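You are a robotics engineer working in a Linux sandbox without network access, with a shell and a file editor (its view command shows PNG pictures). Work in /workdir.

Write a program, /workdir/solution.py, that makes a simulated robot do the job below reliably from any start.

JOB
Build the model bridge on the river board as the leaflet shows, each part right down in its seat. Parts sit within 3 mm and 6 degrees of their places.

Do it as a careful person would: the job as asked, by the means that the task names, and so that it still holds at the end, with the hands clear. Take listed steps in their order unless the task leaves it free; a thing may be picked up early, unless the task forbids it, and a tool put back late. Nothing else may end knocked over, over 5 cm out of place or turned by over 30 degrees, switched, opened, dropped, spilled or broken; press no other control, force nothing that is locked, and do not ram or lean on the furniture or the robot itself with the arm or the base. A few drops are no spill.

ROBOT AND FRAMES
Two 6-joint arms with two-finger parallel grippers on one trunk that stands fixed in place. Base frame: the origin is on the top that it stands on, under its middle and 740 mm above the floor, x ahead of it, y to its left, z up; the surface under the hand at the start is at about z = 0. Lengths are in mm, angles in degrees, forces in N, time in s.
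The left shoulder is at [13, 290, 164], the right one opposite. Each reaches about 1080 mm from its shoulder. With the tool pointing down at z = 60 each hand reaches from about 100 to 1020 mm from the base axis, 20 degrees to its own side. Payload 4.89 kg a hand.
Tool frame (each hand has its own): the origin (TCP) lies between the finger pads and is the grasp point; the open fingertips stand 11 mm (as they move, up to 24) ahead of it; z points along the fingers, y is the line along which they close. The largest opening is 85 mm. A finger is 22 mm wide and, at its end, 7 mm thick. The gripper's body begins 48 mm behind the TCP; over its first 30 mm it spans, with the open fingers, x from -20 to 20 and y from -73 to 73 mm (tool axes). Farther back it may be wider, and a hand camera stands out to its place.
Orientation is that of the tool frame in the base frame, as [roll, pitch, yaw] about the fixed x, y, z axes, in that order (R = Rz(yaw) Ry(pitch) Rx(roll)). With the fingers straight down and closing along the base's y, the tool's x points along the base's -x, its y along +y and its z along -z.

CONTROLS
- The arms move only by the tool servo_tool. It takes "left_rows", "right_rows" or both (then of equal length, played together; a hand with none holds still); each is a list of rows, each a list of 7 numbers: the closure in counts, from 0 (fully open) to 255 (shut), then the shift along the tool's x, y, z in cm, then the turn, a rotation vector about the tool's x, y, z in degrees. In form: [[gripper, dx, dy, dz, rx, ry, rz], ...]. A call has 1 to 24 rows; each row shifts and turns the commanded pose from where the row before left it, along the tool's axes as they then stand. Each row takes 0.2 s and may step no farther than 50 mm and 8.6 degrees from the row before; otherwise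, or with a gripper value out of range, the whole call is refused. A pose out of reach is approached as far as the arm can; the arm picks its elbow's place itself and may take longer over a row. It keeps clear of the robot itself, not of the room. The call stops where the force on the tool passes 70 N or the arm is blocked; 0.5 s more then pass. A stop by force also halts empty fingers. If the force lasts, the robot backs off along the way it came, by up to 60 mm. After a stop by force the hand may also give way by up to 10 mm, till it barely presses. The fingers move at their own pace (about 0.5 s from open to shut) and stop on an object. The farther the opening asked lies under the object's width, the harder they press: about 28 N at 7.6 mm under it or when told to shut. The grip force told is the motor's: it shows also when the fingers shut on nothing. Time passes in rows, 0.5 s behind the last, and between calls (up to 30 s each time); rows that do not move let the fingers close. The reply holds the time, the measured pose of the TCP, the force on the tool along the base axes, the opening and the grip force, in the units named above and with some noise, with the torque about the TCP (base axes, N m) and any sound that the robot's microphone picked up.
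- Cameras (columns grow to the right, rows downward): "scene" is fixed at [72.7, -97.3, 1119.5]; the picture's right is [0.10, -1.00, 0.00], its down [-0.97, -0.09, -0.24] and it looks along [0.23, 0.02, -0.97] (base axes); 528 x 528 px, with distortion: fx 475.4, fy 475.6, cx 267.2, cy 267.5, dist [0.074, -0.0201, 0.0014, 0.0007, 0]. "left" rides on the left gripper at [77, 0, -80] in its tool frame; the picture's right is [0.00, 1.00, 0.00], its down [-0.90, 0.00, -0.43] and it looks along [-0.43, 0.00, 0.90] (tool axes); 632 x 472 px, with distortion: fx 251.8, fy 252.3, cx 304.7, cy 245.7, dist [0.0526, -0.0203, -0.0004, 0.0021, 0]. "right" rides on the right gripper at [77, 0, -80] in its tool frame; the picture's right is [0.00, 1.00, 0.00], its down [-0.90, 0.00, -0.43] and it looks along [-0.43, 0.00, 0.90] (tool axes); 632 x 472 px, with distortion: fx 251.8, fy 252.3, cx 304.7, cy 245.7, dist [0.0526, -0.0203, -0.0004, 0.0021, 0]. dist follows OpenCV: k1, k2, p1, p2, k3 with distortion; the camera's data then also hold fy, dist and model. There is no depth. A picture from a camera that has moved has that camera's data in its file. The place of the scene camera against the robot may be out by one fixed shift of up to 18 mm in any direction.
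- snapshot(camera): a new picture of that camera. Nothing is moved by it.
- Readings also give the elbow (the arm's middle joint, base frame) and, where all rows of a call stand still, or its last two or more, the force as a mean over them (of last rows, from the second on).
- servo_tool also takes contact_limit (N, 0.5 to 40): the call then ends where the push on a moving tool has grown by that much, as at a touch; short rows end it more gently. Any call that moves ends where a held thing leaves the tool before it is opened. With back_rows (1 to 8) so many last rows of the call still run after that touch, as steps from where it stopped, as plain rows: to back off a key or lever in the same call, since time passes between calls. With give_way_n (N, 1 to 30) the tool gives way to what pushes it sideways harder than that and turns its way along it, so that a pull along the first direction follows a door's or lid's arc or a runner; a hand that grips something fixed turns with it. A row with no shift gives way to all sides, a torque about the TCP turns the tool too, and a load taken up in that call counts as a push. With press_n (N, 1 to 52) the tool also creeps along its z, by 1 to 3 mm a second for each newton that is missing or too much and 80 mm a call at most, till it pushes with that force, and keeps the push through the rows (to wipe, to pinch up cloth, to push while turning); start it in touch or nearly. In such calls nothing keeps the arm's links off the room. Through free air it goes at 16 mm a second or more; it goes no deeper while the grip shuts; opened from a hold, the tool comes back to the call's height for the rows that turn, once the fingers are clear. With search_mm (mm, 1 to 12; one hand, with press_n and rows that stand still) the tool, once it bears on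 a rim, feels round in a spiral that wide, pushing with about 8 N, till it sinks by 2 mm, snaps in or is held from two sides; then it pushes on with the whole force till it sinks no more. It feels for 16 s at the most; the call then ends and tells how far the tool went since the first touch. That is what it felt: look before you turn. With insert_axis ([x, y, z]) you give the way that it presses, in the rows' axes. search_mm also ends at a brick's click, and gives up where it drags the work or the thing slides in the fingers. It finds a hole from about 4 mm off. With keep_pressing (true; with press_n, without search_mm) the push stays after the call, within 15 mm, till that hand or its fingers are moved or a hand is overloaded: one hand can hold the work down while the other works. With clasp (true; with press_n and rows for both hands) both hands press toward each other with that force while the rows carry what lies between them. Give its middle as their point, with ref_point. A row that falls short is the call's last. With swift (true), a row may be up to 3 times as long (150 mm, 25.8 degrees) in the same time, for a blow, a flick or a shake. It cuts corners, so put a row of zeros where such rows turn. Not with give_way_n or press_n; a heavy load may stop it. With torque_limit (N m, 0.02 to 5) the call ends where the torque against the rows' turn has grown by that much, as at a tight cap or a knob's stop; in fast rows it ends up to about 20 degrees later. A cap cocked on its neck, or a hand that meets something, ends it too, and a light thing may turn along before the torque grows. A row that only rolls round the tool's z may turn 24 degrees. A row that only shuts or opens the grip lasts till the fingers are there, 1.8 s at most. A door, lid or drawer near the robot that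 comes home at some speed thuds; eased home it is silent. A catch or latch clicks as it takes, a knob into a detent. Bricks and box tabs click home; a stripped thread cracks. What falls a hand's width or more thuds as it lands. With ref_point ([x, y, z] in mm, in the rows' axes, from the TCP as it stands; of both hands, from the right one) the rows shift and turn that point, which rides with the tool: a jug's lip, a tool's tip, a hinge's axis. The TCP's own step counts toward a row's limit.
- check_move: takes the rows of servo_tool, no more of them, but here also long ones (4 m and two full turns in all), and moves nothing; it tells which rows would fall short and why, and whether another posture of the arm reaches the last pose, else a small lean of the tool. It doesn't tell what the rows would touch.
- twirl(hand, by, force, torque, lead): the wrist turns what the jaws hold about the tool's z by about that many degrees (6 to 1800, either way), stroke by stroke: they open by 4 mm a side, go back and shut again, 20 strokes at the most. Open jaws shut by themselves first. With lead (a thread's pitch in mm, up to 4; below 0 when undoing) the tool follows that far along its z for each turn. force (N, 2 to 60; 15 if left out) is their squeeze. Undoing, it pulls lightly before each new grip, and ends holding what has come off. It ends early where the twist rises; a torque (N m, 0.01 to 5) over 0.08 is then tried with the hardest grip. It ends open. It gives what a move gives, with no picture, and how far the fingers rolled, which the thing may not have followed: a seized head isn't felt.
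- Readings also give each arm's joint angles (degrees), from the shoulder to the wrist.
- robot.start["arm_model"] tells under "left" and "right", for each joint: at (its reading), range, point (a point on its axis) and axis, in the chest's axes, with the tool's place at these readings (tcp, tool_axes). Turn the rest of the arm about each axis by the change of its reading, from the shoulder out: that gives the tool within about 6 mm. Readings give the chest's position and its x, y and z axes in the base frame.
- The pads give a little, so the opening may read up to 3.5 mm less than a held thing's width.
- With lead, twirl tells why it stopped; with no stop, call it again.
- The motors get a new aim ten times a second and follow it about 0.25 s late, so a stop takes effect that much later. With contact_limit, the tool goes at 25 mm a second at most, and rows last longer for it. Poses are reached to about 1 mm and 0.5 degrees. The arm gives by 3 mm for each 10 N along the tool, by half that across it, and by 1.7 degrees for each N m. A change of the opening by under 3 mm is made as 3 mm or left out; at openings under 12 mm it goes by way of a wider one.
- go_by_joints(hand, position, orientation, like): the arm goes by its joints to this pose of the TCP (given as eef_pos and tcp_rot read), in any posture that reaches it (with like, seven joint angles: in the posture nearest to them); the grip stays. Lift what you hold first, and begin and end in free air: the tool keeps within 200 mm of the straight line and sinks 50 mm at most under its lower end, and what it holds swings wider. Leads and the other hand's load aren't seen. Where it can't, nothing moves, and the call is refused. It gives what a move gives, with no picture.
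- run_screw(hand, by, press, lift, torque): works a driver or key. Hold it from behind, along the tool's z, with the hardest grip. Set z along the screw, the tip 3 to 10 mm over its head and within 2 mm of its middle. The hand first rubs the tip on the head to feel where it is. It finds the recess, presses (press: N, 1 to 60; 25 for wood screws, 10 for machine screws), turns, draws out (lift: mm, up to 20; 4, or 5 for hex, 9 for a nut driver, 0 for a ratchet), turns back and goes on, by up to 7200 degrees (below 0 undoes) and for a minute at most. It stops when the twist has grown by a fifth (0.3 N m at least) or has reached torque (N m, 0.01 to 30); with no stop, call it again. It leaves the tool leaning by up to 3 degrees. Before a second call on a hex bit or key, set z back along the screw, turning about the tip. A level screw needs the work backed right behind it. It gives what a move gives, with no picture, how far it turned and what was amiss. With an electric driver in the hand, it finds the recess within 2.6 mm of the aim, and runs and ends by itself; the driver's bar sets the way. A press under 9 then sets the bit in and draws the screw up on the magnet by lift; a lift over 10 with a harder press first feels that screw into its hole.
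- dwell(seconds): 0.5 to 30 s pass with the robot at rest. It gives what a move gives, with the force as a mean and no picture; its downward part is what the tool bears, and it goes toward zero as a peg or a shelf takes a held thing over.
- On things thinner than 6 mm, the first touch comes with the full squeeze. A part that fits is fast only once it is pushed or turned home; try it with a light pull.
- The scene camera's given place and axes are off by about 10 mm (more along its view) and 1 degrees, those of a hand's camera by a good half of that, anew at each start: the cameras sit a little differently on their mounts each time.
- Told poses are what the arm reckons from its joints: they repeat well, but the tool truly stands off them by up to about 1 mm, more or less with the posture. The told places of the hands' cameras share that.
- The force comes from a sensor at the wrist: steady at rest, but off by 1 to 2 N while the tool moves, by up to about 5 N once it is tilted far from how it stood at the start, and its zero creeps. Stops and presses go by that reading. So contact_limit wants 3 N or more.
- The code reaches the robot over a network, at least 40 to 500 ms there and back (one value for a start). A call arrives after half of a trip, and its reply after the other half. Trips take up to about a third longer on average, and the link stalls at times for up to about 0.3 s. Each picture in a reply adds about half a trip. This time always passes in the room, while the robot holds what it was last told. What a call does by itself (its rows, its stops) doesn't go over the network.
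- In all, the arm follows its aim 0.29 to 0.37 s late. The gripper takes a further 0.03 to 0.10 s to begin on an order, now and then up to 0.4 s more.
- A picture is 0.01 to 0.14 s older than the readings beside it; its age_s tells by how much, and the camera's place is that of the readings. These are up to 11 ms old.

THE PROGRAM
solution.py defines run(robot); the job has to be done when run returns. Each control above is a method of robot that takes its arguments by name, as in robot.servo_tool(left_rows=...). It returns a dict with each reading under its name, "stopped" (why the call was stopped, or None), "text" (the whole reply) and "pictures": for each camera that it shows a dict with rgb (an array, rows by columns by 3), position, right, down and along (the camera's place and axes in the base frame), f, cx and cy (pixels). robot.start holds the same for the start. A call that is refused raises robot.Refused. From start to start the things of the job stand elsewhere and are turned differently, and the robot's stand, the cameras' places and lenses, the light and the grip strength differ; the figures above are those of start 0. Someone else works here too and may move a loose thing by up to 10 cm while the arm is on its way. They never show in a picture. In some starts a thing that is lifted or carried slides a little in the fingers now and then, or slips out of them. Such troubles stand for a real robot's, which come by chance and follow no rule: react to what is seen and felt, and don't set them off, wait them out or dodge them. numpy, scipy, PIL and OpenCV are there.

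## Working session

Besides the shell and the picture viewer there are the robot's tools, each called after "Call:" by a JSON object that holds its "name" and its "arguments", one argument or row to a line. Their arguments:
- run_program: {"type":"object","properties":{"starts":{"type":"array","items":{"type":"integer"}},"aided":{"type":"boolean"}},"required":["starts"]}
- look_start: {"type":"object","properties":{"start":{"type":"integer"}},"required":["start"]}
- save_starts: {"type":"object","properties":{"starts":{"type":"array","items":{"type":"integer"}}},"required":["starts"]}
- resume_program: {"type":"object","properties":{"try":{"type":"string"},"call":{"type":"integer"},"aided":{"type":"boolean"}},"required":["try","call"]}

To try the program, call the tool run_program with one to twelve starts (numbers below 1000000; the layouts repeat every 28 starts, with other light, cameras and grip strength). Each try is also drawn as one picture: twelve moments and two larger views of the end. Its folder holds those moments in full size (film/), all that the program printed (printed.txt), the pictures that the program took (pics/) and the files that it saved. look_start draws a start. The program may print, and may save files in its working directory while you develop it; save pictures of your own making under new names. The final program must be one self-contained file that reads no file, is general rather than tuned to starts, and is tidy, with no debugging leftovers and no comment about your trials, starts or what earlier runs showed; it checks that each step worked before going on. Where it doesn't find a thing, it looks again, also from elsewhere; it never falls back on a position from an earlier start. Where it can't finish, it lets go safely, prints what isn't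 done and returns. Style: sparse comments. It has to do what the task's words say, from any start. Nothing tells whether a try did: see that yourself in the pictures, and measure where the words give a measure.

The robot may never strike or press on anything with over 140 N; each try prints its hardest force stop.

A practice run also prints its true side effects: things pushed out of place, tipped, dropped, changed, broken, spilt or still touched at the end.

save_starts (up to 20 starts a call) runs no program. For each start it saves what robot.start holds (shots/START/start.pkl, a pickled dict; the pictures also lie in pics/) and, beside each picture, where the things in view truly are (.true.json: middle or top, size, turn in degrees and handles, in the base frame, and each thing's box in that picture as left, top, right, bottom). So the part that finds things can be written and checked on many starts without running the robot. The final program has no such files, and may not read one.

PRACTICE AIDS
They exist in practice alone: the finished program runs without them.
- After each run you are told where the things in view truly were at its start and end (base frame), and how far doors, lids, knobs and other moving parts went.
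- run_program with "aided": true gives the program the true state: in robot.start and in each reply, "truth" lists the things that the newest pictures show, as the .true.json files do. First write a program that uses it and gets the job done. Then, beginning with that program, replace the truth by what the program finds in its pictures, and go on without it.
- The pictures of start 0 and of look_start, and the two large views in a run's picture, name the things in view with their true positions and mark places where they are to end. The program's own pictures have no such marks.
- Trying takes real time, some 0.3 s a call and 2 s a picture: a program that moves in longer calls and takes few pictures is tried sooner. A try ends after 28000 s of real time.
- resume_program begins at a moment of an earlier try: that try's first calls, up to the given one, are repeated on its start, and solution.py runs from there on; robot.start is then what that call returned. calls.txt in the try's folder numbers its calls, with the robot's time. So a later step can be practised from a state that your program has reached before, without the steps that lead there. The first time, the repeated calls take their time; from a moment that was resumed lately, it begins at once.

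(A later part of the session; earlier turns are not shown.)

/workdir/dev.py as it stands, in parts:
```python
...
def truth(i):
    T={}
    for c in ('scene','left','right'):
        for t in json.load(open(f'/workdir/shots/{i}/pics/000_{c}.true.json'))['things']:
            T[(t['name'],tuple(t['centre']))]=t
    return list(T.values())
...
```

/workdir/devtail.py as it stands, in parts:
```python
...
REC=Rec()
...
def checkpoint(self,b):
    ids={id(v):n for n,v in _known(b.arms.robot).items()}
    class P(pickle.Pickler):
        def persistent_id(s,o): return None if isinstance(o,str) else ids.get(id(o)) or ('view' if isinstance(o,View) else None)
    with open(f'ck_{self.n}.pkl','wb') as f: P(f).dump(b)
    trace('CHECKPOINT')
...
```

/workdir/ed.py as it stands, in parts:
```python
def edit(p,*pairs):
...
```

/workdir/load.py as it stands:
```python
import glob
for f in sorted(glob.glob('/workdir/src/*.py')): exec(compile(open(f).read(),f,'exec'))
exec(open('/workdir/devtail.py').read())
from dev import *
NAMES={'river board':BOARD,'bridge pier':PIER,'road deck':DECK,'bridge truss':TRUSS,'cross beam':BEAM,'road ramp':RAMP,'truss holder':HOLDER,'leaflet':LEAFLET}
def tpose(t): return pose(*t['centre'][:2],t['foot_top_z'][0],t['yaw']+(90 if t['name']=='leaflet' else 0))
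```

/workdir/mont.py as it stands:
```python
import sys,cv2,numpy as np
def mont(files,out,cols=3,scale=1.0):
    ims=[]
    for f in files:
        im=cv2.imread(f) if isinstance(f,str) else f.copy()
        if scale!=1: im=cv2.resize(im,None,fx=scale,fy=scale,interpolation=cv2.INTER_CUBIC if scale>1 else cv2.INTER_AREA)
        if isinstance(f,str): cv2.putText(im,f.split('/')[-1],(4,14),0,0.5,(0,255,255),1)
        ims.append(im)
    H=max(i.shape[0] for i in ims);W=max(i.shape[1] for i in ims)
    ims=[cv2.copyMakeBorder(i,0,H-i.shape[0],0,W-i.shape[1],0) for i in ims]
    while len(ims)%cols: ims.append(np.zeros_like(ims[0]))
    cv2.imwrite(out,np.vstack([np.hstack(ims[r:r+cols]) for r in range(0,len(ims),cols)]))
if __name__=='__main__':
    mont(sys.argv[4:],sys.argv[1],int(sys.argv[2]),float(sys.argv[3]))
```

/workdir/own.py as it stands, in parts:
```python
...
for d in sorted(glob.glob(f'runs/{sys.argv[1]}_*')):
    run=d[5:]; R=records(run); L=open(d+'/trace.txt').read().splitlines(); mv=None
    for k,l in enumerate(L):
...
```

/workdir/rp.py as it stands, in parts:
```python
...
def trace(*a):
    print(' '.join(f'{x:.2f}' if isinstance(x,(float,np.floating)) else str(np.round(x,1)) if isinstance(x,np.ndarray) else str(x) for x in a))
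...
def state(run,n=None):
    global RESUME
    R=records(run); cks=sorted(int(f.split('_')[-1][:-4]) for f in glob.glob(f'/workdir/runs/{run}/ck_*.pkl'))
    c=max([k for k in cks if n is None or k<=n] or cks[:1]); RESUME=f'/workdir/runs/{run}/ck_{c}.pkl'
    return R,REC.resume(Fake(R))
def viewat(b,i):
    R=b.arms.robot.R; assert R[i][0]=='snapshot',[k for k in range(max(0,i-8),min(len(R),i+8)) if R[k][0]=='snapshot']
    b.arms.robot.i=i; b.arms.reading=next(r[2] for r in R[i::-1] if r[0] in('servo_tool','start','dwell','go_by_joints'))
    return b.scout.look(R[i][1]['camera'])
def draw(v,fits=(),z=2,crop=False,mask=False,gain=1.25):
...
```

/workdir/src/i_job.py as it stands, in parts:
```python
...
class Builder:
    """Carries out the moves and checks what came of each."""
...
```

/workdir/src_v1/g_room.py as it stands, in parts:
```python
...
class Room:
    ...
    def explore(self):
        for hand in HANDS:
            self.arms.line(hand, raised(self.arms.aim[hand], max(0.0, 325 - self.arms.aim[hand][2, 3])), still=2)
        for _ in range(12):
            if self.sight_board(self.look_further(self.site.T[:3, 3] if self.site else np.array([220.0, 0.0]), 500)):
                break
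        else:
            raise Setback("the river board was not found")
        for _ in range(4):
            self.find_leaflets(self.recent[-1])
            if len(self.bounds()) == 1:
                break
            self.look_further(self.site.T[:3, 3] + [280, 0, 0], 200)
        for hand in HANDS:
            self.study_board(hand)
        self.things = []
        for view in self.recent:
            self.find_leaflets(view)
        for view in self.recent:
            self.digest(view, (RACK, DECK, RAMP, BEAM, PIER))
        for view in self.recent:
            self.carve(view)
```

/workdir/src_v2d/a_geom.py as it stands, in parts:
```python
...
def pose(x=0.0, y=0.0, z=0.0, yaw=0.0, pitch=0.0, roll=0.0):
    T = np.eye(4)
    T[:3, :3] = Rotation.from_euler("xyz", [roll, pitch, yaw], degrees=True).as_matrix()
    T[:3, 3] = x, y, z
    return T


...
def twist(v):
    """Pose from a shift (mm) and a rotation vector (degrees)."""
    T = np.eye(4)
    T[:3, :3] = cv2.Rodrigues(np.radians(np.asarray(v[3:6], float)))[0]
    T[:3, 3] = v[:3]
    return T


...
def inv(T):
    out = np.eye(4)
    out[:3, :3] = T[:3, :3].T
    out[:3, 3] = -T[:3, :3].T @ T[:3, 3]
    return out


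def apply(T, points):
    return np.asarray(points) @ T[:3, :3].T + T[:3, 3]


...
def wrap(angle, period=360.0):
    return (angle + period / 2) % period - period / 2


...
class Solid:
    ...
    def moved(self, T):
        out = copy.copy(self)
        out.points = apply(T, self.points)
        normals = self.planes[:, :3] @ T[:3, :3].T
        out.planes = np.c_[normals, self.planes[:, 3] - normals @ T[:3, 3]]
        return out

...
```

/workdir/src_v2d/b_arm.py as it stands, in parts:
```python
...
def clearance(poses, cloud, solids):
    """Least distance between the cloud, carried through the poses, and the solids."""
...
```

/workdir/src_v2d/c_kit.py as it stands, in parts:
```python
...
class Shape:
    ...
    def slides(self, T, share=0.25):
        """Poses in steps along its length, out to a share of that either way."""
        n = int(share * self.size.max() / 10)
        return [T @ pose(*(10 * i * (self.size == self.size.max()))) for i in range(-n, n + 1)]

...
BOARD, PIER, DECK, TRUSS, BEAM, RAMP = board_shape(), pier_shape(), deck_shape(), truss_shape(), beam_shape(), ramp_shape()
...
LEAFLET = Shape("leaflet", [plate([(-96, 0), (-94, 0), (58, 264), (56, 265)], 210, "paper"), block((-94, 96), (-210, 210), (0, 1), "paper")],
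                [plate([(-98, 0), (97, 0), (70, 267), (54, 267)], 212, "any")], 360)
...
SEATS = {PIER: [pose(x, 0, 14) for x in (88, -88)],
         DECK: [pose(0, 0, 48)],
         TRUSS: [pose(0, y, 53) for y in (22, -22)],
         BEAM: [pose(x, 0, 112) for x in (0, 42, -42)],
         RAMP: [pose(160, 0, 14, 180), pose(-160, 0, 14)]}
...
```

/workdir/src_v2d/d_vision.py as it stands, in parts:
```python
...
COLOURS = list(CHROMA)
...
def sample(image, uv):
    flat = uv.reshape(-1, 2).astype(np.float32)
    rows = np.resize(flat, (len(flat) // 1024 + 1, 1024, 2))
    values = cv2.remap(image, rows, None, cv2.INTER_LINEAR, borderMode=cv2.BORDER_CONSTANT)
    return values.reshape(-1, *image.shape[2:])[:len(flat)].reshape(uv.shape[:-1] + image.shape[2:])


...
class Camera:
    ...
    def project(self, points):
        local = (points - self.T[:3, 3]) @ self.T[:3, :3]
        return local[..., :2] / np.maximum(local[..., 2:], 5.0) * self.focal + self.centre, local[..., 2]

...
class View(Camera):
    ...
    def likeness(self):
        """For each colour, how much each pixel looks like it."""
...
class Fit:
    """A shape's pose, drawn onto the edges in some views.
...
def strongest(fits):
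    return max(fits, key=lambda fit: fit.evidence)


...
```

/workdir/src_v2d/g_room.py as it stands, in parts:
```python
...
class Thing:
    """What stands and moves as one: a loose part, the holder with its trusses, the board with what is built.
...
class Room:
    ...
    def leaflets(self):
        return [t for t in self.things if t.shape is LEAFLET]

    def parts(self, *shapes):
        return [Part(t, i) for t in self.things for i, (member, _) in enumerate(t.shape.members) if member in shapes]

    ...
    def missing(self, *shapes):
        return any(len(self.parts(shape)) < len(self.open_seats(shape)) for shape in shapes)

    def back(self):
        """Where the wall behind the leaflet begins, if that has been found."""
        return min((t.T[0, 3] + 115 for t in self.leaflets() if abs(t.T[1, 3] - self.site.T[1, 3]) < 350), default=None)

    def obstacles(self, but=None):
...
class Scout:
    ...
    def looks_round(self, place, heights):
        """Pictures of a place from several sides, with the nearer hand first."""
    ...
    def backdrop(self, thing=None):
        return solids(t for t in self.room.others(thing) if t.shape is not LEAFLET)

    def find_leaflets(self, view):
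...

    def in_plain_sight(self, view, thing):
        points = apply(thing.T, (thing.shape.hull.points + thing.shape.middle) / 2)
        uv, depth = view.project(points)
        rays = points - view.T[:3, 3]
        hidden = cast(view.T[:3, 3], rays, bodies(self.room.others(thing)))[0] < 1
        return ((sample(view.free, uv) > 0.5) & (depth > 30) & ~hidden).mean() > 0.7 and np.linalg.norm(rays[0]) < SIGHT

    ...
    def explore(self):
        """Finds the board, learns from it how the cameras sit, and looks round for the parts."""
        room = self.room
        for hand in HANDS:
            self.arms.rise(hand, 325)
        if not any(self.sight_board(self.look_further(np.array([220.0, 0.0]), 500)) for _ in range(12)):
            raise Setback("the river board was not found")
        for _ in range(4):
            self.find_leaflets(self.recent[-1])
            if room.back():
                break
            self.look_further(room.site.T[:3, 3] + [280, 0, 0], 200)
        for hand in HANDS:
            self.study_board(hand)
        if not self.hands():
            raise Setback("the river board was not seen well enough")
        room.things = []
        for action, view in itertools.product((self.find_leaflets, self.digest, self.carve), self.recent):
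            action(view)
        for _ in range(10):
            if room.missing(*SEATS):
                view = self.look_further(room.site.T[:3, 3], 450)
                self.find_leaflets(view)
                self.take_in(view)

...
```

```bash
cd /workdir && export OMP_NUM_THREADS=1 OPENBLAS_NUM_THREADS=1 && cat dev.py | head -30; cat > t2.py <<'E'
exec(open('rp.py').read())
import re
for d in sorted(glob.glob('runs/0*')):
    if int(d[5:8])<20: continue
    try: L=[l for l in open(d+'/trace.txt') if ' leaflet ' in l]
    except: continue
    s=int(d.split('start')[-1]); tr=[t['centre'][:2] for t in truth(s%28) if t['name']=='leaflet']
    o=[]
    for l in L:
        w=l.replace('[',' ').replace(']',' ').split(); p=np.array([float(w[2]),float(w[3])])
        e=min((p-np.array(t) for t in tr),key=np.linalg.norm) if tr else p
        o.append(f"{w[0]} ({e[0]:.0f},{e[1]:.0f}) s{w[4]} c{w[5]} v{w[6]}")
    print(d[5:],' | '.join(o))
E
python t2.py
```

```text
import pickle,json,cv2,numpy as np
from mont import mont
np.set_printoptions(precision=2,suppress=True,linewidth=160)
def start(i): return pickle.load(open(f'/workdir/shots/{i}/start.pkl','rb'))
def truth(i):
    T={}
    for c in ('scene','left','right'):
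        for t in json.load(open(f'/workdir/shots/{i}/pics/000_{c}.true.json'))['things']:
            T[(t['name'],tuple(t['centre']))]=t
    return list(T.values())
def proj(p,P):
    R=np.array([p['right'],p['down'],p['along']]);Q=(np.array(P,float).reshape(-1,3)-p['position'])@R.T
    K=np.array([[p['f'],0,p['cx']],[0,p['fy'],p['cy']],[0,0,1]])
    return cv2.projectPoints(Q,np.zeros(3),np.zeros(3),K,np.array(p['dist']))[0].reshape(-1,2)
020_start28 #4 (7,-24) s0.65 c0.80 v0.59 | #30 (11,-11) s0.60 c0.70 v1.55 | #33 (-11,887) s0.83 c0.73 v0.68
020_start31 #5 (-0,10) s0.88 c0.61 v0.64 | #31 (2,3) s0.92 c0.53 v1.58
020_start32 #4 (1,-24) s0.75 c0.79 v0.61 | #30 (1,-67) s0.70 c0.70 v1.51
020_start33 #4 (4,0) s0.87 c0.71 v0.75 | #30 (1,5) s0.79 c0.65 v1.67
020_start34 #5 (-2,-115) s0.64 c0.70 v0.60 | #31 (3,-65) s0.55 c0.70 v1.59 | #34 (-11,813) s0.75 c0.59 v0.52 | #34 (-11,812) s0.76 c0.59 v0.52 | #37 (211,-394) s0.77 c0.30 v0.39
020_start35 #4 (4,-21) s0.84 c0.77 v0.61 | #30 (3,-26) s0.97 c0.74 v1.55
020_start36 #4 (3,-25) s0.69 c0.68 v0.65 | #30 (4,0) s0.74 c0.62 v1.54 | #33 (8,856) s0.86 c0.34 v0.29
020_start38 #4 (4,59) s0.83 c0.68 v0.65 | #30 (1,-3) s0.93 c0.63 v1.54 | #33 (4,884) s0.83 c0.67 v0.57
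020_start39 #5 (2,-32) s0.85 c0.76 v0.62 | #31 (2,-27) s0.95 c0.72 v1.61
020_start40 #7 (-10,3) s0.85 c0.56 v1.34 | #33 (1,0) s0.73 c0.55 v2.30
024_start32 #4 (0,-33) s0.77 c0.81 v0.59 | #30 (0,-65) s0.67 c0.70 v1.51
024_start34 #5 (-3,-116) s0.66 c0.70 v0.60 | #31 (3,-2) s0.79 c0.58 v1.64 | #34 (-9,814) s0.75 c0.55 v0.51 | #34 (-29,790) s0.49 c0.48 v0.59 | #37 (230,-417) s0.48 c0.33 v0.36
024_start35 #4 (6,-21) s0.84 c0.75 v0.62 | #30 (3,-26) s0.98 c0.74 v1.55
024_start39 #5 (2,-31) s0.85 c0.75 v0.62 | #31 (2,-28) s0.95 c0.71 v1.61
024_start55 #8 (-4,3) s0.65 c0.36 v1.30 | #34 (-5,-1) s0.59 c0.33 v2.30
024_start57 #4 (5,-108) s0.59 c0.54 v0.65 | #32 (2,-2) s0.80 c0.52 v1.71
025_start32 #4 (-0,-73) s0.80 c0.79 v0.61 | #30 (1,-54) s0.71 c0.70 v1.54
025_start34 #5 (-2,-115) s0.66 c0.70 v0.60 | #31 (2,-66) s0.56 c0.69 v1.59 | #34 (-9,815) s0.76 c0.58 v0.52 | #34 (-10,814) s0.77 c0.57 v0.52 | #37 (211,-410) s0.76 c0.30 v0.36
025_start35 #4 (5,-21) s0.84 c0.75 v0.62 | #30 (3,-25) s0.96 c0.74 v1.55
025_start41 #4 (-7,-119) s0.77 c0.31 v0.26 | #4 (0,874) s0.61 c0.34 v0.30 | #33 (2,-1) s0.93 c0.41 v1.41
025_start42 #5 (-10,-6) s0.68 c0.38 v0.59 | #31 (3,49) s0.93 c0.76 v1.62
025_start55 #8 (4,-1) s0.47 c0.36 v1.30 | #34 (-2,1) s0.61 c0.34 v2.24
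028_start41 
029_start54 #8 (606,-386) s0.74 c0.62 v0.68 | #36 (608,-383) s0.92 c0.67 v1.45
029_start56 #6 (-3,-3) s0.91 c0.47 v1.24 | #32 (3,-5) s0.80 c0.54 v1.08 | #35 (-14,875) s0.49 c0.45 v0.45
029_start58 #4 (5,-32) s0.81 c0.75 v0.62 | #30 (6,-76) s0.65 c0.63 v1.58
029_start59 #5 (7,-22) s0.85 c0.56 v0.64 | #31 (3,7) s0.93 c0.39 v1.64
029_start61 #8 (-0,-5) s0.83 c0.61 v1.58 | #34 (-2,-0) s0.69 c0.60 v2.60
029_start64 #5 (6,-32) s0.58 c0.81 v0.60 | #31 (2,-29) s0.70 c0.79 v1.61
030_start65 #3 (-2,-0) s0.76 c0.64 v0.60 | #29 (5,61) s0.72 c0.72 v1.60
030_start66 #4 (2,-4) s0.84 c0.63 v0.62 | #30 (1,50) s0.92 c0.75 v1.56
030_start68 #8 (-1,-5) s0.76 c0.51 v1.20 | #34 (2,-5) s0.59 c0.51 v2.00
030_start71 #15 (-6,-7) s0.48 c0.57 v2.83 | #42 (-10,-3) s0.49 c0.48 v2.42
030_start72 #3 (-2,-1) s0.58 c0.49 v0.54 | #29 (3,-2) s0.74 c0.55 v1.38
030_start73 #8 (4,-111) s0.51 c0.54 v1.24 | #34 (-0,-1) s0.77 c0.50 v1.69 | #37 (2,792) s0.85 c0.70 v0.54
030_start74 #4 (5,7) s0.60 c0.44 v0.69 | #30 (-1,-0) s0.61 c0.49 v1.61
```

```bash
cd /workdir && export OMP_NUM_THREADS=1 OPENBLAS_NUM_THREADS=1 && cat > t2.py <<'E'
exec(open('rp.py').read())
R,b=state('030_start65',211)
L=moved(LEAFLET.solids,pose(598,-37,0,-2)); 
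T=pose(*R[221][2]['right_eef_pos'],*R[221][2]['right_tcp_rot'][::-1]); part=min(b.room.parts(RAMP),key=lambda p:np.linalg.norm(p.middle-T[:3,3]))
g=inv(pose(*R[220][2]['right_eef_pos'],*R[220][2]['right_tcp_rot'][::-1]))@part.T
P=[T]
for row in R[223][1]['right_rows']: P.append(P[-1]@twist(np.array(row[1:])*[10,10,10,1,1,1]))
print([round(clearance(p@g,RAMP.cloud,L),1) for p in P])
ims=[]
for run in ('030_start65','029_start58'):
  R,b=state(run,33); lf=b.room.leaflets()[0]
  vs=[viewat(b,i) for i in range(31) if R[i][0]=='snapshot']
  vs=[v for v in vs if sample(v.free,v.project(apply(lf.T,LEAFLET.middle)[None])[0])[0]>0.5]
  ims+=[cv2.resize(draw(v,[lf]),None,fx=.35,fy=.35,interpolation=cv2.INTER_AREA) for v in vs[:2]]
cv2.imwrite('t.png',np.vstack([np.hstack(ims[:2]),np.hstack(ims[2:4])]) if len(ims)==4 else np.hstack(ims))
E
python t2.py
```

```text
[40.0, np.float64(33.9), np.float64(13.9), np.float64(3.2), np.float64(7.8), np.float64(20.6), np.float64(39.7), 40.0, 40.0, 40.0, 40.0, 40.0, 40.0, 40.0]
```

View /workdir/t.png

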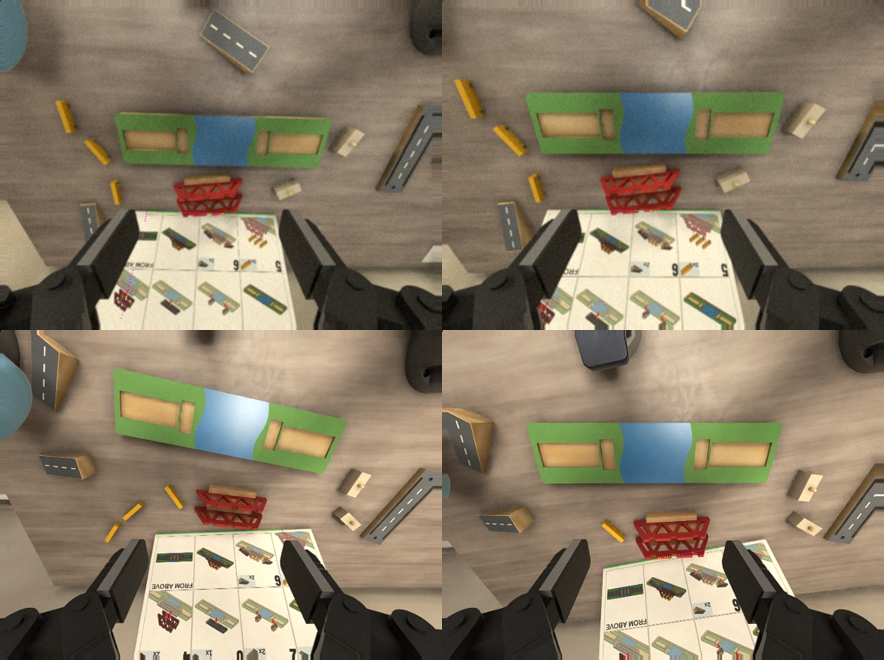

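```bash
cd /workdir && export OMP_NUM_THREADS=1 OPENBLAS_NUM_THREADS=1 && cat > lf.py <<'E'
exec(open('rp.py').read())
import sys
runs=[d[5:] for d in sorted(glob.glob('runs/0*')) if int(d[5:8]) in (20,25,29,30)][int(sys.argv[1])::2]
for run in runs:
    s=int(run.split('start')[-1]); tr=[t['centre'][:2] for t in truth(s%28) if t['name']=='leaflet']+[[608,-383]]*(s%28==26)
    cks=sorted(int(f.split('_')[-1][:-4]) for f in glob.glob(f'/workdir/runs/{run}/ck_*.pkl'))
    try: R,b=state(run,cks[1])
    except Exception as e: print(run,'x',e); continue
    lf=min(b.room.leaflets(),key=lambda t:abs(t.T[1,3]-b.room.site.T[1,3]))
    vs=[viewat(b,i) for i in range(cks[1]+1) if R[i][0]=='snapshot']
    err=lambda T:min((T[:2,3]-t for t in tr),key=np.linalg.norm).round()
    t0=time.time(); around=b.scout.backdrop(lf)
    fits=[Fit(vs,LEAFLET,T,(5,20,1,0.3,0.3,1),around,(0,24,0,0,0,0)) for T in LEAFLET.slides(lf.T,0.3)[::4]]
    f=strongest(fits); print(run,len(vs),err(lf.T),err(f.T),round(f.support,2),[(int(err(g.T)[1]),round(g.evidence)) for g in fits],round(time.time()-t0,1),flush=True)
E
(python lf.py 0 > a.txt & python lf.py 1 > b.txt; wait); cat a.txt b.txt
```

```text
020_start28 11 [ 11. -11.] [10.  4.] 0.54 [(-106, -6), (-106, -6), (-68, -10), (4, 21), (4, 21), (58, -9), (110, -11)] 0.6
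020_start32 9 [  1. -67.] [ 3. -2.] 0.85 [(-213, 20), (-171, 14), (-113, 32), (-49, 32), (-2, 51), (-2, 51), (51, 16)] 0.5
020_start34 11 [  3. -65.] [ 4. -1.] 0.69 [(-209, 10), (-110, 17), (-109, 11), (-66, -3), (-1, 46), (-1, 47), (52, -1)] 0.6
020_start36 11 [4. 0.] [-0.  3.] 0.82 [(-108, 13), (-108, 13), (-6, 15), (3, 63), (8, 21), (61, -12), (111, 8)] 0.7
020_start39 9 [  2. -27.] [ 1. -2.] 0.9 [(-171, 27), (-109, 44), (-50, 49), (-2, 67), (-2, 66), (50, 42), (109, 49)] 0.5
025_start32 9 [  1. -54.] [ 0. -0.] 0.93 [(-170, 14), (-113, 33), (-113, 33), (-63, 32), (-2, 51), (0, 64), (52, 18)] 0.5
025_start35 9 [  3. -25.] [-1.  2.] 0.89 [(-169, 40), (-108, 57), (-29, 61), (2, 68), (2, 68), (52, 47), (111, 43)] 0.5
025_start42 9 [ 3. 49.] [-0. -1.] 0.93 [(-70, 33), (-1, 77), (-1, 77), (47, 52), (110, 42), (110, 42), (142, 22)] 0.5
029_start54 10 [-0. -0.] [-1.  0.] 0.93 [(-111, 67), (-76, 67), (-49, 70), (0, 117), (21, 66), (112, 57), (112, 57)] 0.6
029_start58 9 [  6. -76.] [  10. -212.] 0.57 [(-212, 42), (-170, 20), (-112, 36), (-77, 32), (-64, 33), (-5, 32), (50, 11)] 0.5
029_start61 10 [-2. -0.] [-2. -0.] 0.73 [(-110, 22), (-68, 1), (-37, 7), (0, 54), (49, 7), (108, 27), (108, 27)] 0.7
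030_start65 9 [ 5. 61.] [ 2. 52.] 0.72 [(-68, 9), (2, 32), (2, 29), (52, 36), (112, 35), (144, 9), (211, 29)] 0.6
030_start68 10 [ 2. -5.] [2. 3.] 0.69 [(-108, 8), (-108, 8), (-61, 16), (-4, 21), (3, 24), (51, 6), (109, 8)] 0.6
030_start72 9 [ 3. -2.] [ -0. 110.] 0.54 [(-112, 33), (-112, 33), (-63, 38), (-2, 26), (50, 23), (69, 31), (110, 46)] 0.6
030_start74 9 [-1. -1.] [-1. -0.] 0.88 [(-110, 15), (-110, 14), (-50, 19), (0, 40), (10, 25), (69, 15), (112, 19)] 0.6
020_start31 9 [2. 3.] [-1.  1.] 0.91 [(-110, 53), (-74, 45), (-49, 52), (1, 69), (51, 49), (112, 59), (112, 59)] 0.5
020_start33 9 [1. 5.] [ -1. 112.] 0.52 [(-109, 26), (-74, 19), (-54, 28), (5, 22), (62, 25), (112, 32), (112, 32)] 0.5
020_start35 9 [  3. -26.] [-2.  1.] 0.9 [(-169, 41), (-112, 63), (-70, 59), (1, 68), (1, 69), (51, 47), (111, 43)] 0.5
020_start38 11 [ 1. -3.] [-2. -2.] 0.72 [(-110, 36), (-72, 33), (-14, 44), (-2, 88), (15, 35), (65, 33), (109, 32)] 0.6
020_start40 10 [ 1. -0.] [-0.  0.] 0.95 [(-110, 31), (-69, 26), (-50, 27), (0, 63), (52, 32), (111, 37), (111, 37)] 0.6
025_start34 11 [  2. -66.] [ 1. -0.] 0.73 [(-209, 16), (-111, 17), (-109, 7), (-68, 3), (0, 55), (0, 52), (52, -3)] 0.6
025_start41 9 [ 1. -1.] [ 1. -1.] 0.82 [(-110, 20), (-73, 16), (-48, 17), (-1, 75), (9, 14), (110, 21), (110, 18)] 0.5
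025_start55 10 [-2.  1.] [-1.  0.] 0.69 [(-113, 2), (-79, -14), (-9, 4), (0, 23), (3, 19), (108, 9), (108, 9)] 0.6
029_start56 12 [ 3. -5.] [ 0. -1.] 0.89 [(-113, 39), (-113, 39), (-7, 36), (-1, 92), (8, 45), (59, 22), (110, 24)] 0.6
029_start59 9 [3. 7.] [ -2. 113.] 0.74 [(-108, 54), (-73, 46), (-60, 50), (7, 49), (57, 49), (113, 60), (113, 60)] 0.5
029_start64 10 [  2. -29.] [0. 0.] 0.9 [(-172, -13), (-110, 25), (-68, 18), (2, 28), (0, 73), (52, 21), (110, 14)] 0.6
030_start66 9 [ 1. 50.] [-2. -1.] 0.86 [(-76, 48), (-8, 50), (-1, 75), (71, 58), (112, 61), (112, 61), (148, 36)] 0.5
030_start71 12 [-10.  -3.] [-7. -1.] 0.58 [(-110, -15), (-110, -14), (-13, -32), (-1, 68), (2, -11), (68, -48), (113, -34)] 0.8
030_start73 12 [-0. -1.] [-1.  1.] 0.77 [(-109, 24), (-110, 26), (-65, 23), (1, 96), (7, 25), (67, 17), (113, 35)] 0.7
```

```bash
cd /workdir && export OMP_NUM_THREADS=1 OPENBLAS_NUM_THREADS=1 && cat > e1.py <<'E'
from ed import edit
edit('src/g_room.py',
 ("""    def back(self):
        \"\"\"Where the wall behind the leaflet begins, if that has been found.\"\"\"
        return min((t.T[0, 3] + 115 for t in self.leaflets() if abs(t.T[1, 3] - self.site.T[1, 3]) < 350), default=None)
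""","""    def leaflet(self):
        \"\"\"The leaflet behind the board, if that has been found.\"\"\"
        return min((t for t in self.leaflets() if abs(t.T[1, 3] - self.site.T[1, 3]) < 350), key=lambda t: t.T[0, 3], default=None)

    def back(self):
        \"\"\"Where the wall behind the leaflet begins.\"\"\"
        return self.leaflet() and self.leaflet().T[0, 3] + 115
"""),
 ("""    def in_plain_sight(self, view, thing):
""","""    def study_leaflet(self):
        \"\"\"Looks down on the leaflet's front corners, which the fingers hide from farther off.\"\"\"
        leaflet = self.room.leaflet()
        if leaflet and next(self.looks_round(apply(leaflet.T, [-96, 0, 0]), (345,)), None):
            fits = (Fit(self.recent, LEAFLET, T, (5, 20, 1, 0.3, 0.3, 1), search=(4, 24, 0, 0, 0, 0)) for T in LEAFLET.slides(leaflet.T, 0.3)[::4])
            fits = list(fits); trace("leaflet", strongest(fits).T[:2, 3], strongest(fits).support, 0.0, 0.0, [(round(f.T[1, 3]), round(f.evidence)) for f in fits])  # dev
            leaflet.T = strongest(fits).T

    def in_plain_sight(self, view, thing):
"""),
 ("""        for action, view in itertools.product((self.find_leaflets, self.digest, self.carve), self.recent):
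""","""        for view in self.recent:
            self.find_leaflets(view)
        self.study_leaflet()
        for action, view in itertools.product((self.digest, self.carve), self.recent):
"""))
E
python e1.py; cat > tr_explore.py <<'E'
def run(robot):
    robot=REC.wrap(robot); b=Builder(robot); b.scout.explore(); REC.checkpoint(b)
    print([(t.shape.name,t.T[:2,3].round().tolist()) for t in b.room.leaflets()], 'missing' if b.room.missing(*SEATS) else 'all')
E
python mk.py tr_explore.py
```

```text
2279 lines
```

Call:
{"name": "run_program", "arguments": {
  "starts": [58,59,65,72,33,55],
  "aided": true
}}

```text
start 58: the program ran to its end; ended at 40 s after 33 calls; force stops 0; side effects: none; picture: runs/031_start58/film.png
truly, at the start (base frame, mm): river board middle [199.0, 34.0, 10.0], turned 80.0 degrees; bridge pier middle [314.0, 323.0, 23.0], turned -107.0 degrees; road ramp middle [282.0, -327.0, 24.0], turned 92.0 degrees; bridge pier middle [409.0, 339.0, 23.0], turned 141.0 degrees; road ramp middle [121.0, -297.0, 24.0], turned 140.0 degrees; road deck middle [387.0, 471.0, 7.0], turned -20.0 degrees; bridge truss middle [348.0, 44.0, 48.0], turned -97.0 degrees; bridge truss middle [392.0, 39.0, 48.0], turned -97.0 degrees; cross beam middle [395.0, -198.0, 10.0], turned -140.0 degrees; cross beam middle [355.0, -92.0, 10.0], turned -59.0 degrees; cross beam middle [461.0, -264.0, 10.0], turned 53.0 degrees; leaflet middle [556.0, 60.0, 133.0], turned -87.0 degrees; truss holder middle [370.0, 42.0, 13.0], turned -97.0 degrees
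truly, at the end (base frame, mm): river board middle [199.0, 34.0, 10.0], turned 80.0 degrees; bridge pier middle [314.0, 323.0, 23.0], turned -107.0 degrees; road ramp middle [282.0, -327.0, 24.0], turned 92.0 degrees; bridge pier middle [409.0, 339.0, 23.0], turned 141.0 degrees; road ramp middle [121.0, -297.0, 24.0], turned 140.0 degrees; road deck middle [387.0, 471.0, 7.0], turned -20.0 degrees; bridge truss middle [348.0, 44.0, 48.0], turned -97.0 degrees; bridge truss middle [392.0, 39.0, 48.0], turned -97.0 degrees; cross beam middle [395.0, -198.0, 10.0], turned -140.0 degrees; cross beam middle [355.0, -92.0, 10.0], turned -59.0 degrees; cross beam middle [461.0, -264.0, 10.0], turned 53.0 degrees; truss holder middle [370.0, 42.0, 13.0], turned -97.0 degrees; leaflet middle [556.0, 60.0, 133.0], turned -87.0 degrees
[('leaflet', [553.0, 59.0])] all

start 59: the program ran to its end; ended at 97 s after 64 calls; force stops 0; side effects: none; picture: runs/031_start59/film.png
truly, at the start (base frame, mm): river board middle [189.0, 3.0, 10.0], turned -85.0 degrees; bridge pier middle [86.0, 264.0, 23.0], turned -86.0 degrees; road ramp middle [411.0, -296.0, 24.0], turned 17.0 degrees; road ramp middle [327.0, -454.0, 24.0], turned -171.0 degrees; road deck middle [461.0, 329.0, 7.0], turned 13.0 degrees; bridge truss middle [307.0, 47.0, 48.0], turned -85.0 degrees; bridge truss middle [351.0, 50.0, 48.0], turned -85.0 degrees; cross beam middle [328.0, -234.0, 10.0], turned 92.0 degrees; cross beam middle [373.0, -112.0, 10.0], turned -24.0 degrees; cross beam middle [316.0, -184.0, 10.0], turned -107.0 degrees; leaflet middle [561.0, 18.0, 133.0], turned -89.0 degrees; truss holder middle [329.0, 49.0, 13.0], turned -85.0 degrees
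truly, at the end (base frame, mm): river board middle [189.0, 3.0, 10.0], turned -85.0 degrees; bridge pier middle [86.0, 264.0, 23.0], turned -86.0 degrees; road ramp middle [411.0, -296.0, 24.0], turned 17.0 degrees; bridge pier middle [240.0, 352.0, 23.0], turned -123.0 degrees; road ramp middle [327.0, -454.0, 24.0], turned -171.0 degrees; road deck middle [461.0, 329.0, 7.0], turned 13.0 degrees; bridge truss middle [307.0, 47.0, 48.0], turned -85.0 degrees; bridge truss middle [351.0, 50.0, 48.0], turned -85.0 degrees; cross beam middle [328.0, -234.0, 10.0], turned 92.0 degrees; cross beam middle [373.0, -112.0, 10.0], turned -24.0 degrees; cross beam middle [316.0, -184.0, 10.0], turned -107.0 degrees; leaflet middle [561.0, 18.0, 133.0], turned -89.0 degrees; truss holder middle [329.0, 49.0, 13.0], turned -85.0 degrees
[('leaflet', [558.0, 131.0]), ('leaflet', [559.0, 18.0])] missing

start 65: the program ran to its end; ended at 37 s after 32 calls; force stops 0; side effects: none; picture: runs/031_start65/film.png
truly, at the start (base frame, mm): river board middle [297.0, 23.0, 10.0], turned -91.0 degrees; road ramp middle [117.0, 36.0, 24.0], turned 56.0 degrees; bridge pier middle [415.0, 185.0, 23.0], turned -151.0 degrees; road ramp middle [526.0, -331.0, 24.0], turned 5.0 degrees; road deck middle [325.0, 457.0, 7.0], turned -3.0 degrees; bridge truss middle [399.0, -12.0, 48.0], turned -84.0 degrees; bridge truss middle [443.0, -7.0, 48.0], turned -84.0 degrees; cross beam middle [245.0, -307.0, 10.0], turned 89.0 degrees; cross beam middle [430.0, -246.0, 10.0], turned -93.0 degrees; cross beam middle [321.0, -262.0, 10.0], turned 120.0 degrees; leaflet middle [598.0, -37.0, 133.0], turned -92.0 degrees; truss holder middle [421.0, -9.0, 13.0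], turned -84.0 degrees
truly, at the end (base frame, mm): river board middle [297.0, 23.0, 10.0], turned -91.0 degrees; bridge pier middle [295.0, 293.0, 23.0], turned -115.0 degrees; road ramp middle [117.0, 36.0, 24.0], turned 56.0 degrees; bridge pier middle [415.0, 185.0, 23.0], turned -151.0 degrees; road ramp middle [526.0, -331.0, 24.0], turned 5.0 degrees; bridge truss middle [399.0, -12.0, 48.0], turned -84.0 degrees; bridge truss middle [443.0, -7.0, 48.0], turned -84.0 degrees; cross beam middle [245.0, -307.0, 10.0], turned 89.0 degrees; cross beam middle [430.0, -246.0, 10.0], turned -93.0 degrees; cross beam middle [321.0, -262.0, 10.0], turned 120.0 degrees; truss holder middle [421.0, -9.0, 13.0], turned -84.0 degrees; leaflet middle [598.0, -37.0, 133.0], turned -92.0 degrees
[('leaflet', [595.0, -37.0])] all

start 72: the program ran to its end; ended at 39 s after 35 calls; force stops 0; side effects: none; picture: runs/031_start72/film.png
truly, at the start (base frame, mm): river board middle [243.0, 106.0, 10.0], turned -88.0 degrees; bridge pier middle [368.0, 221.0, 23.0], turned -154.0 degrees; road ramp middle [100.0, -147.0, 24.0], turned -130.0 degrees; bridge pier middle [129.0, 276.0, 23.0], turned -161.0 degrees; road ramp middle [203.0, -275.0, 24.0], turned -148.0 degrees; road deck middle [370.0, 494.0, 7.0], turned 2.0 degrees; bridge truss middle [357.0, -18.0, 48.0], turned -104.0 degrees; bridge truss middle [399.0, -29.0, 48.0], turned -104.0 degrees; cross beam middle [134.0, 59.0, 10.0], turned -36.0 degrees; cross beam middle [335.0, -271.0, 10.0], turned 89.0 degrees; cross beam middle [300.0, -197.0, 10.0], turned -28.0 degrees; leaflet middle [552.0, 150.0, 133.0], turned -90.0 degrees; truss holder middle [378.0, -24.0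, 13.0], turned -104.0 degrees
truly, at the end (base frame, mm): river board middle [243.0, 106.0, 10.0], turned -88.0 degrees; bridge pier middle [368.0, 221.0, 23.0], turned -154.0 degrees; road ramp middle [100.0, -147.0, 24.0], turned -130.0 degrees; bridge pier middle [129.0, 276.0, 23.0], turned -161.0 degrees; road ramp middle [203.0, -275.0, 24.0], turned -148.0 degrees; road deck middle [370.0, 494.0, 7.0], turned 2.0 degrees; bridge truss middle [357.0, -18.0, 48.0], turned -104.0 degrees; bridge truss middle [399.0, -29.0, 48.0], turned -104.0 degrees; cross beam middle [134.0, 59.0, 10.0], turned -36.0 degrees; cross beam middle [335.0, -271.0, 10.0], turned 89.0 degrees; cross beam middle [300.0, -197.0, 10.0], turned -28.0 degrees; truss holder middle [378.0, -24.0, 13.0], turned -104.0 degrees; leaflet middle [552.0, 150.0, 133.0], turned -90.0 degrees
[('leaflet', [551.0, 149.0])] all

start 33: the program ran to its end; ended at 48 s after 33 calls; force stops 0; side effects: none; picture: runs/031_start33/film.png
truly, at the start (base frame, mm): river board middle [140.0, 68.0, 10.0], turned -91.0 degrees; bridge pier middle [307.0, 236.0, 23.0], turned 21.0 degrees; road ramp middle [221.0, -219.0, 24.0], turned -8.0 degrees; road ramp middle [350.0, -345.0, 24.0], turned -122.0 degrees; road deck middle [218.0, 410.0, 7.0], turned -43.0 degrees; bridge truss middle [264.0, 65.0, 48.0], turned -110.0 degrees; bridge truss middle [306.0, 50.0, 48.0], turned -110.0 degrees; cross beam middle [244.0, 239.0, 10.0], turned 49.0 degrees; cross beam middle [376.0, -234.0, 10.0], turned -92.0 degrees; leaflet middle [457.0, 51.0, 133.0], turned -90.0 degrees; truss holder middle [285.0, 57.0, 13.0], turned -110.0 degrees
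truly, at the end (base frame, mm): river board middle [140.0, 68.0, 10.0], turned -91.0 degrees; bridge pier middle [307.0, 236.0, 23.0], turned 21.0 degrees; road ramp middle [221.0, -219.0, 24.0], turned -8.0 degrees; bridge pier middle [-82.0, 80.0, 23.0], turned -135.0 degrees; road ramp middle [350.0, -345.0, 24.0], turned -122.0 degrees; road deck middle [218.0, 410.0, 7.0], turned -43.0 degrees; bridge truss middle [264.0, 65.0, 48.0], turned -110.0 degrees; bridge truss middle [306.0, 50.0, 48.0], turned -110.0 degrees; cross beam middle [244.0, 239.0, 10.0], turned 49.0 degrees; cross beam middle [75.0, -283.0, 10.0], turned 21.0 degrees; cross beam middle [376.0, -234.0, 10.0], turned -92.0 degrees; truss holder middle [285.0, 57.0, 13.0], turned -110.0 degrees; leaflet middle [457.0, 51.0, 133.0], turned -90.0 degrees
[('leaflet', [454.0, 52.0])] all

start 55: the program ran to its end; ended at 109 s after 75 calls; force stops 0; side effects: none; picture: runs/031_start55/film.png
truly, at the start (base frame, mm): river board middle [295.0, 31.0, 10.0], turned -90.0 degrees; bridge pier middle [427.0, 177.0, 23.0], turned 36.0 degrees; bridge pier middle [364.0, 306.0, 23.0], turned 143.0 degrees; road ramp middle [339.0, -471.0, 24.0], turned -10.0 degrees; road deck middle [296.0, 409.0, 7.0], turned -170.0 degrees; bridge truss middle [410.0, 34.0, 48.0], turned -90.0 degrees; bridge truss middle [454.0, 34.0, 48.0], turned -90.0 degrees; cross beam middle [107.0, 23.0, 10.0], turned -113.0 degrees; cross beam middle [421.0, -121.0, 10.0], turned -112.0 degrees; cross beam middle [483.0, -241.0, 10.0], turned 20.0 degrees; leaflet middle [600.0, 34.0, 133.0], turned -88.0 degrees; truss holder middle [432.0, 34.0, 13.0], turned -90.0 degrees
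truly, at the end (base frame, mm): river board middle [295.0, 31.0, 10.0], turned -90.0 degrees; bridge pier middle [427.0, 177.0, 23.0], turned 36.0 degrees; road ramp middle [186.0, -326.0, 24.0], turned -58.0 degrees; bridge pier middle [364.0, 306.0, 23.0], turned 143.0 degrees; road ramp middle [339.0, -471.0, 24.0], turned -10.0 degrees; road deck middle [296.0, 409.0, 7.0], turned -170.0 degrees; bridge truss middle [410.0, 34.0, 48.0], turned -90.0 degrees; bridge truss middle [454.0, 34.0, 48.0], turned -90.0 degrees; cross beam middle [107.0, 23.0, 10.0], turned -113.0 degrees; cross beam middle [421.0, -121.0, 10.0], turned -112.0 degrees; cross beam middle [483.0, -241.0, 10.0], turned 20.0 degrees; truss holder middle [432.0, 34.0, 13.0], turned -90.0 degrees; leaflet middle [600.0, 34.0, 133.0], turned -88.0 degrees; antler piece middle [315.0, 549.0, 56.0], turned -90.0 degrees; moose muzzle middle [315.0, 587.0, 38.0], turned -90.0 degrees
[('leaflet', [843.0, -342.0]), ('leaflet', [608.0, 31.0])] all
```

```bash
cd /workdir && for d in runs/031_*; do echo $d; grep leaflet $d/trace.txt | tail -1; done
```

```text
runs/031_start33
#33 leaflet [453.6 51.9] 0.57 0.00 0.00 [(-58, 8), (-17, -6), (1, -7), (52, 37), (107, -4), (162, 17), (162, 17)]
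runs/031_start55
#63 leaflet [607.9 31.2] 0.56 0.44 0.84
runs/031_start58
#33 leaflet [552.6 58.8] 0.62 0.00 0.00 [(-50, 20), (-51, 16), (-7, 10), (59, 59), (63, 47), (118, -7), (168, 20)]
runs/031_start59
#37 leaflet [559.2 18.4] 0.74 0.36 2.00
runs/031_start65
#32 leaflet [595.4 -37.1] 0.54 0.00 0.00 [(-106, -3), (-37, 38), (-37, 38), (29, 7), (72, 16), (109, -13), (172, 19)]
runs/031_start72
#35 leaflet [551.4 149.2] 0.72 0.00 0.00 [(38, 51), (61, 36), (99, 48), (149, 113), (201, 39), (260, 67), (260, 66)]
```

```bash
cd /workdir && export OMP_NUM_THREADS=1 OPENBLAS_NUM_THREADS=1 && grep -E "leaflet|found|lookout" runs/031_start59/trace.txt | cut -c1-150; echo; grep -E "leaflet|lookout" runs/031_start55/trace.txt| cut -c1-150;  cat > t2.py <<'E'
exec(open('rp.py').read())
ims=[]
for run,ns,T in (('031_start59',(34,),pose(559,131,0,1)),('031_start55',(8,),pose(600,34,0,2))):
  R,b=state(run,99); sn=[i for i in range(len(R)) if R[i][0]=='snapshot']; print(sn)
  for n in ns:
    v=viewat(b,min(sn,key=lambda i:abs(i-n))); f=Thing(LEAFLET,T)
    a=cv2.resize(draw(v,[f]),None,fx=.4,fy=.4,interpolation=cv2.INTER_AREA)
    l=cv2.resize((v.likeness[COLOURS.index('paper')]*255).astype(np.uint8),a.shape[1::-1]); ims.append(np.hstack([a,cv2.cvtColor(l,cv2.COLOR_GRAY2BGR)]))
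cv2.imwrite('t.png',np.vstack(ims))
E
python t2.py
```

```text
#4 lookout left [260.0 0.0 325.0] 360.00
#5 leaflet [567.2 15.4] 0.84 0.40 0.64
#31 leaflet [563.6 11.5] 0.87 0.42 1.61
#34 leaflet [557.9 130.7] 0.60 0.00 0.00 [(-89, 27), (-89, 27), (-53, 14), (20, 37), (20, 47), (81, 19), (131, 67)]
#34 found rack [328.5 49.0] 94.80 0.57 0.60 1.00
#34 found ramp [412.4 -295.3] 16.61 0.60 0.81 1.00
#34 found ramp [329.8 -453.2] -170.05 0.77 0.85 0.75
#34 found beam [316.7 -184.1] 72.74 0.71 0.95 1.00
#34 found beam [373.1 -111.0] 156.35 0.70 0.91 1.00
#34 found beam [329.4 -234.0] 92.16 0.70 0.93 1.00
#34 found pier [238.5 351.3] 57.68 0.70 0.48 1.00
#34 found pier [85.3 263.0] 94.64 0.65 0.82 0.82
#36 lookout right [390.0 -260.0 325.0] 300.00
#37 leaflet [559.2 18.4] 0.74 0.36 2.00
#39 lookout left [390.0 260.0 325.0] 240.00
#42 lookout left [0.0 130.0 325.0] 180.00
#45 lookout right [0.0 -130.0 325.0] 360.00
#48 lookout right [390.0 -520.0 325.0] 300.00
#51 lookout left [390.0 130.0 325.0] 180.00
#54 lookout left [260.0 520.0 325.0] 300.00
#57 lookout right [260.0 -650.0 325.0] 360.00
#60 lookout left [0.0 130.0 325.0] 300.00
#63 lookout left [390.0 130.0 325.0] 240.00

#4 lookout left [260.0 0.0 325.0] 360.00
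#7 lookout left [390.0 0.0 325.0] 360.00
#10 lookout left [390.0 130.0 325.0] 360.00
#14 lookout left [390.0 0.0 325.0] 180.00
#17 lookout left [390.0 130.0 325.0] 180.00
#47 lookout right [390.0 -390.0 325.0] 300.00
#48 leaflet [843.3 -342.1] 0.47 0.51 0.34
#50 lookout left [390.0 520.0 325.0] 60.00
#53 lookout right [0.0 -130.0 325.0] 360.00
#56 lookout left [0.0 130.0 325.0] 360.00
#59 lookout left [0.0 130.0 325.0] 300.00
#62 lookout right [260.0 -520.0 325.0] 60.00
#63 leaflet [607.9 31.2] 0.56 0.44 0.84
#65 lookout left [260.0 520.0 325.0] 300.00
#68 lookout right [0.0 -130.0 325.0] 60.00
#71 lookout left [390.0 260.0 325.0] 240.00
#74 lookout right [390.0 -130.0 325.0] 180.00
[5, 8, 11, 14, 17, 22, 25, 28, 31, 34, 37, 40, 43, 46, 49, 52, 55, 58, 61, 64]
[5, 8, 11, 15, 18, 22, 25, 28, 31, 36, 39, 42, 45, 48, 51, 54, 57, 60, 63, 66, 69, 72, 75]
```

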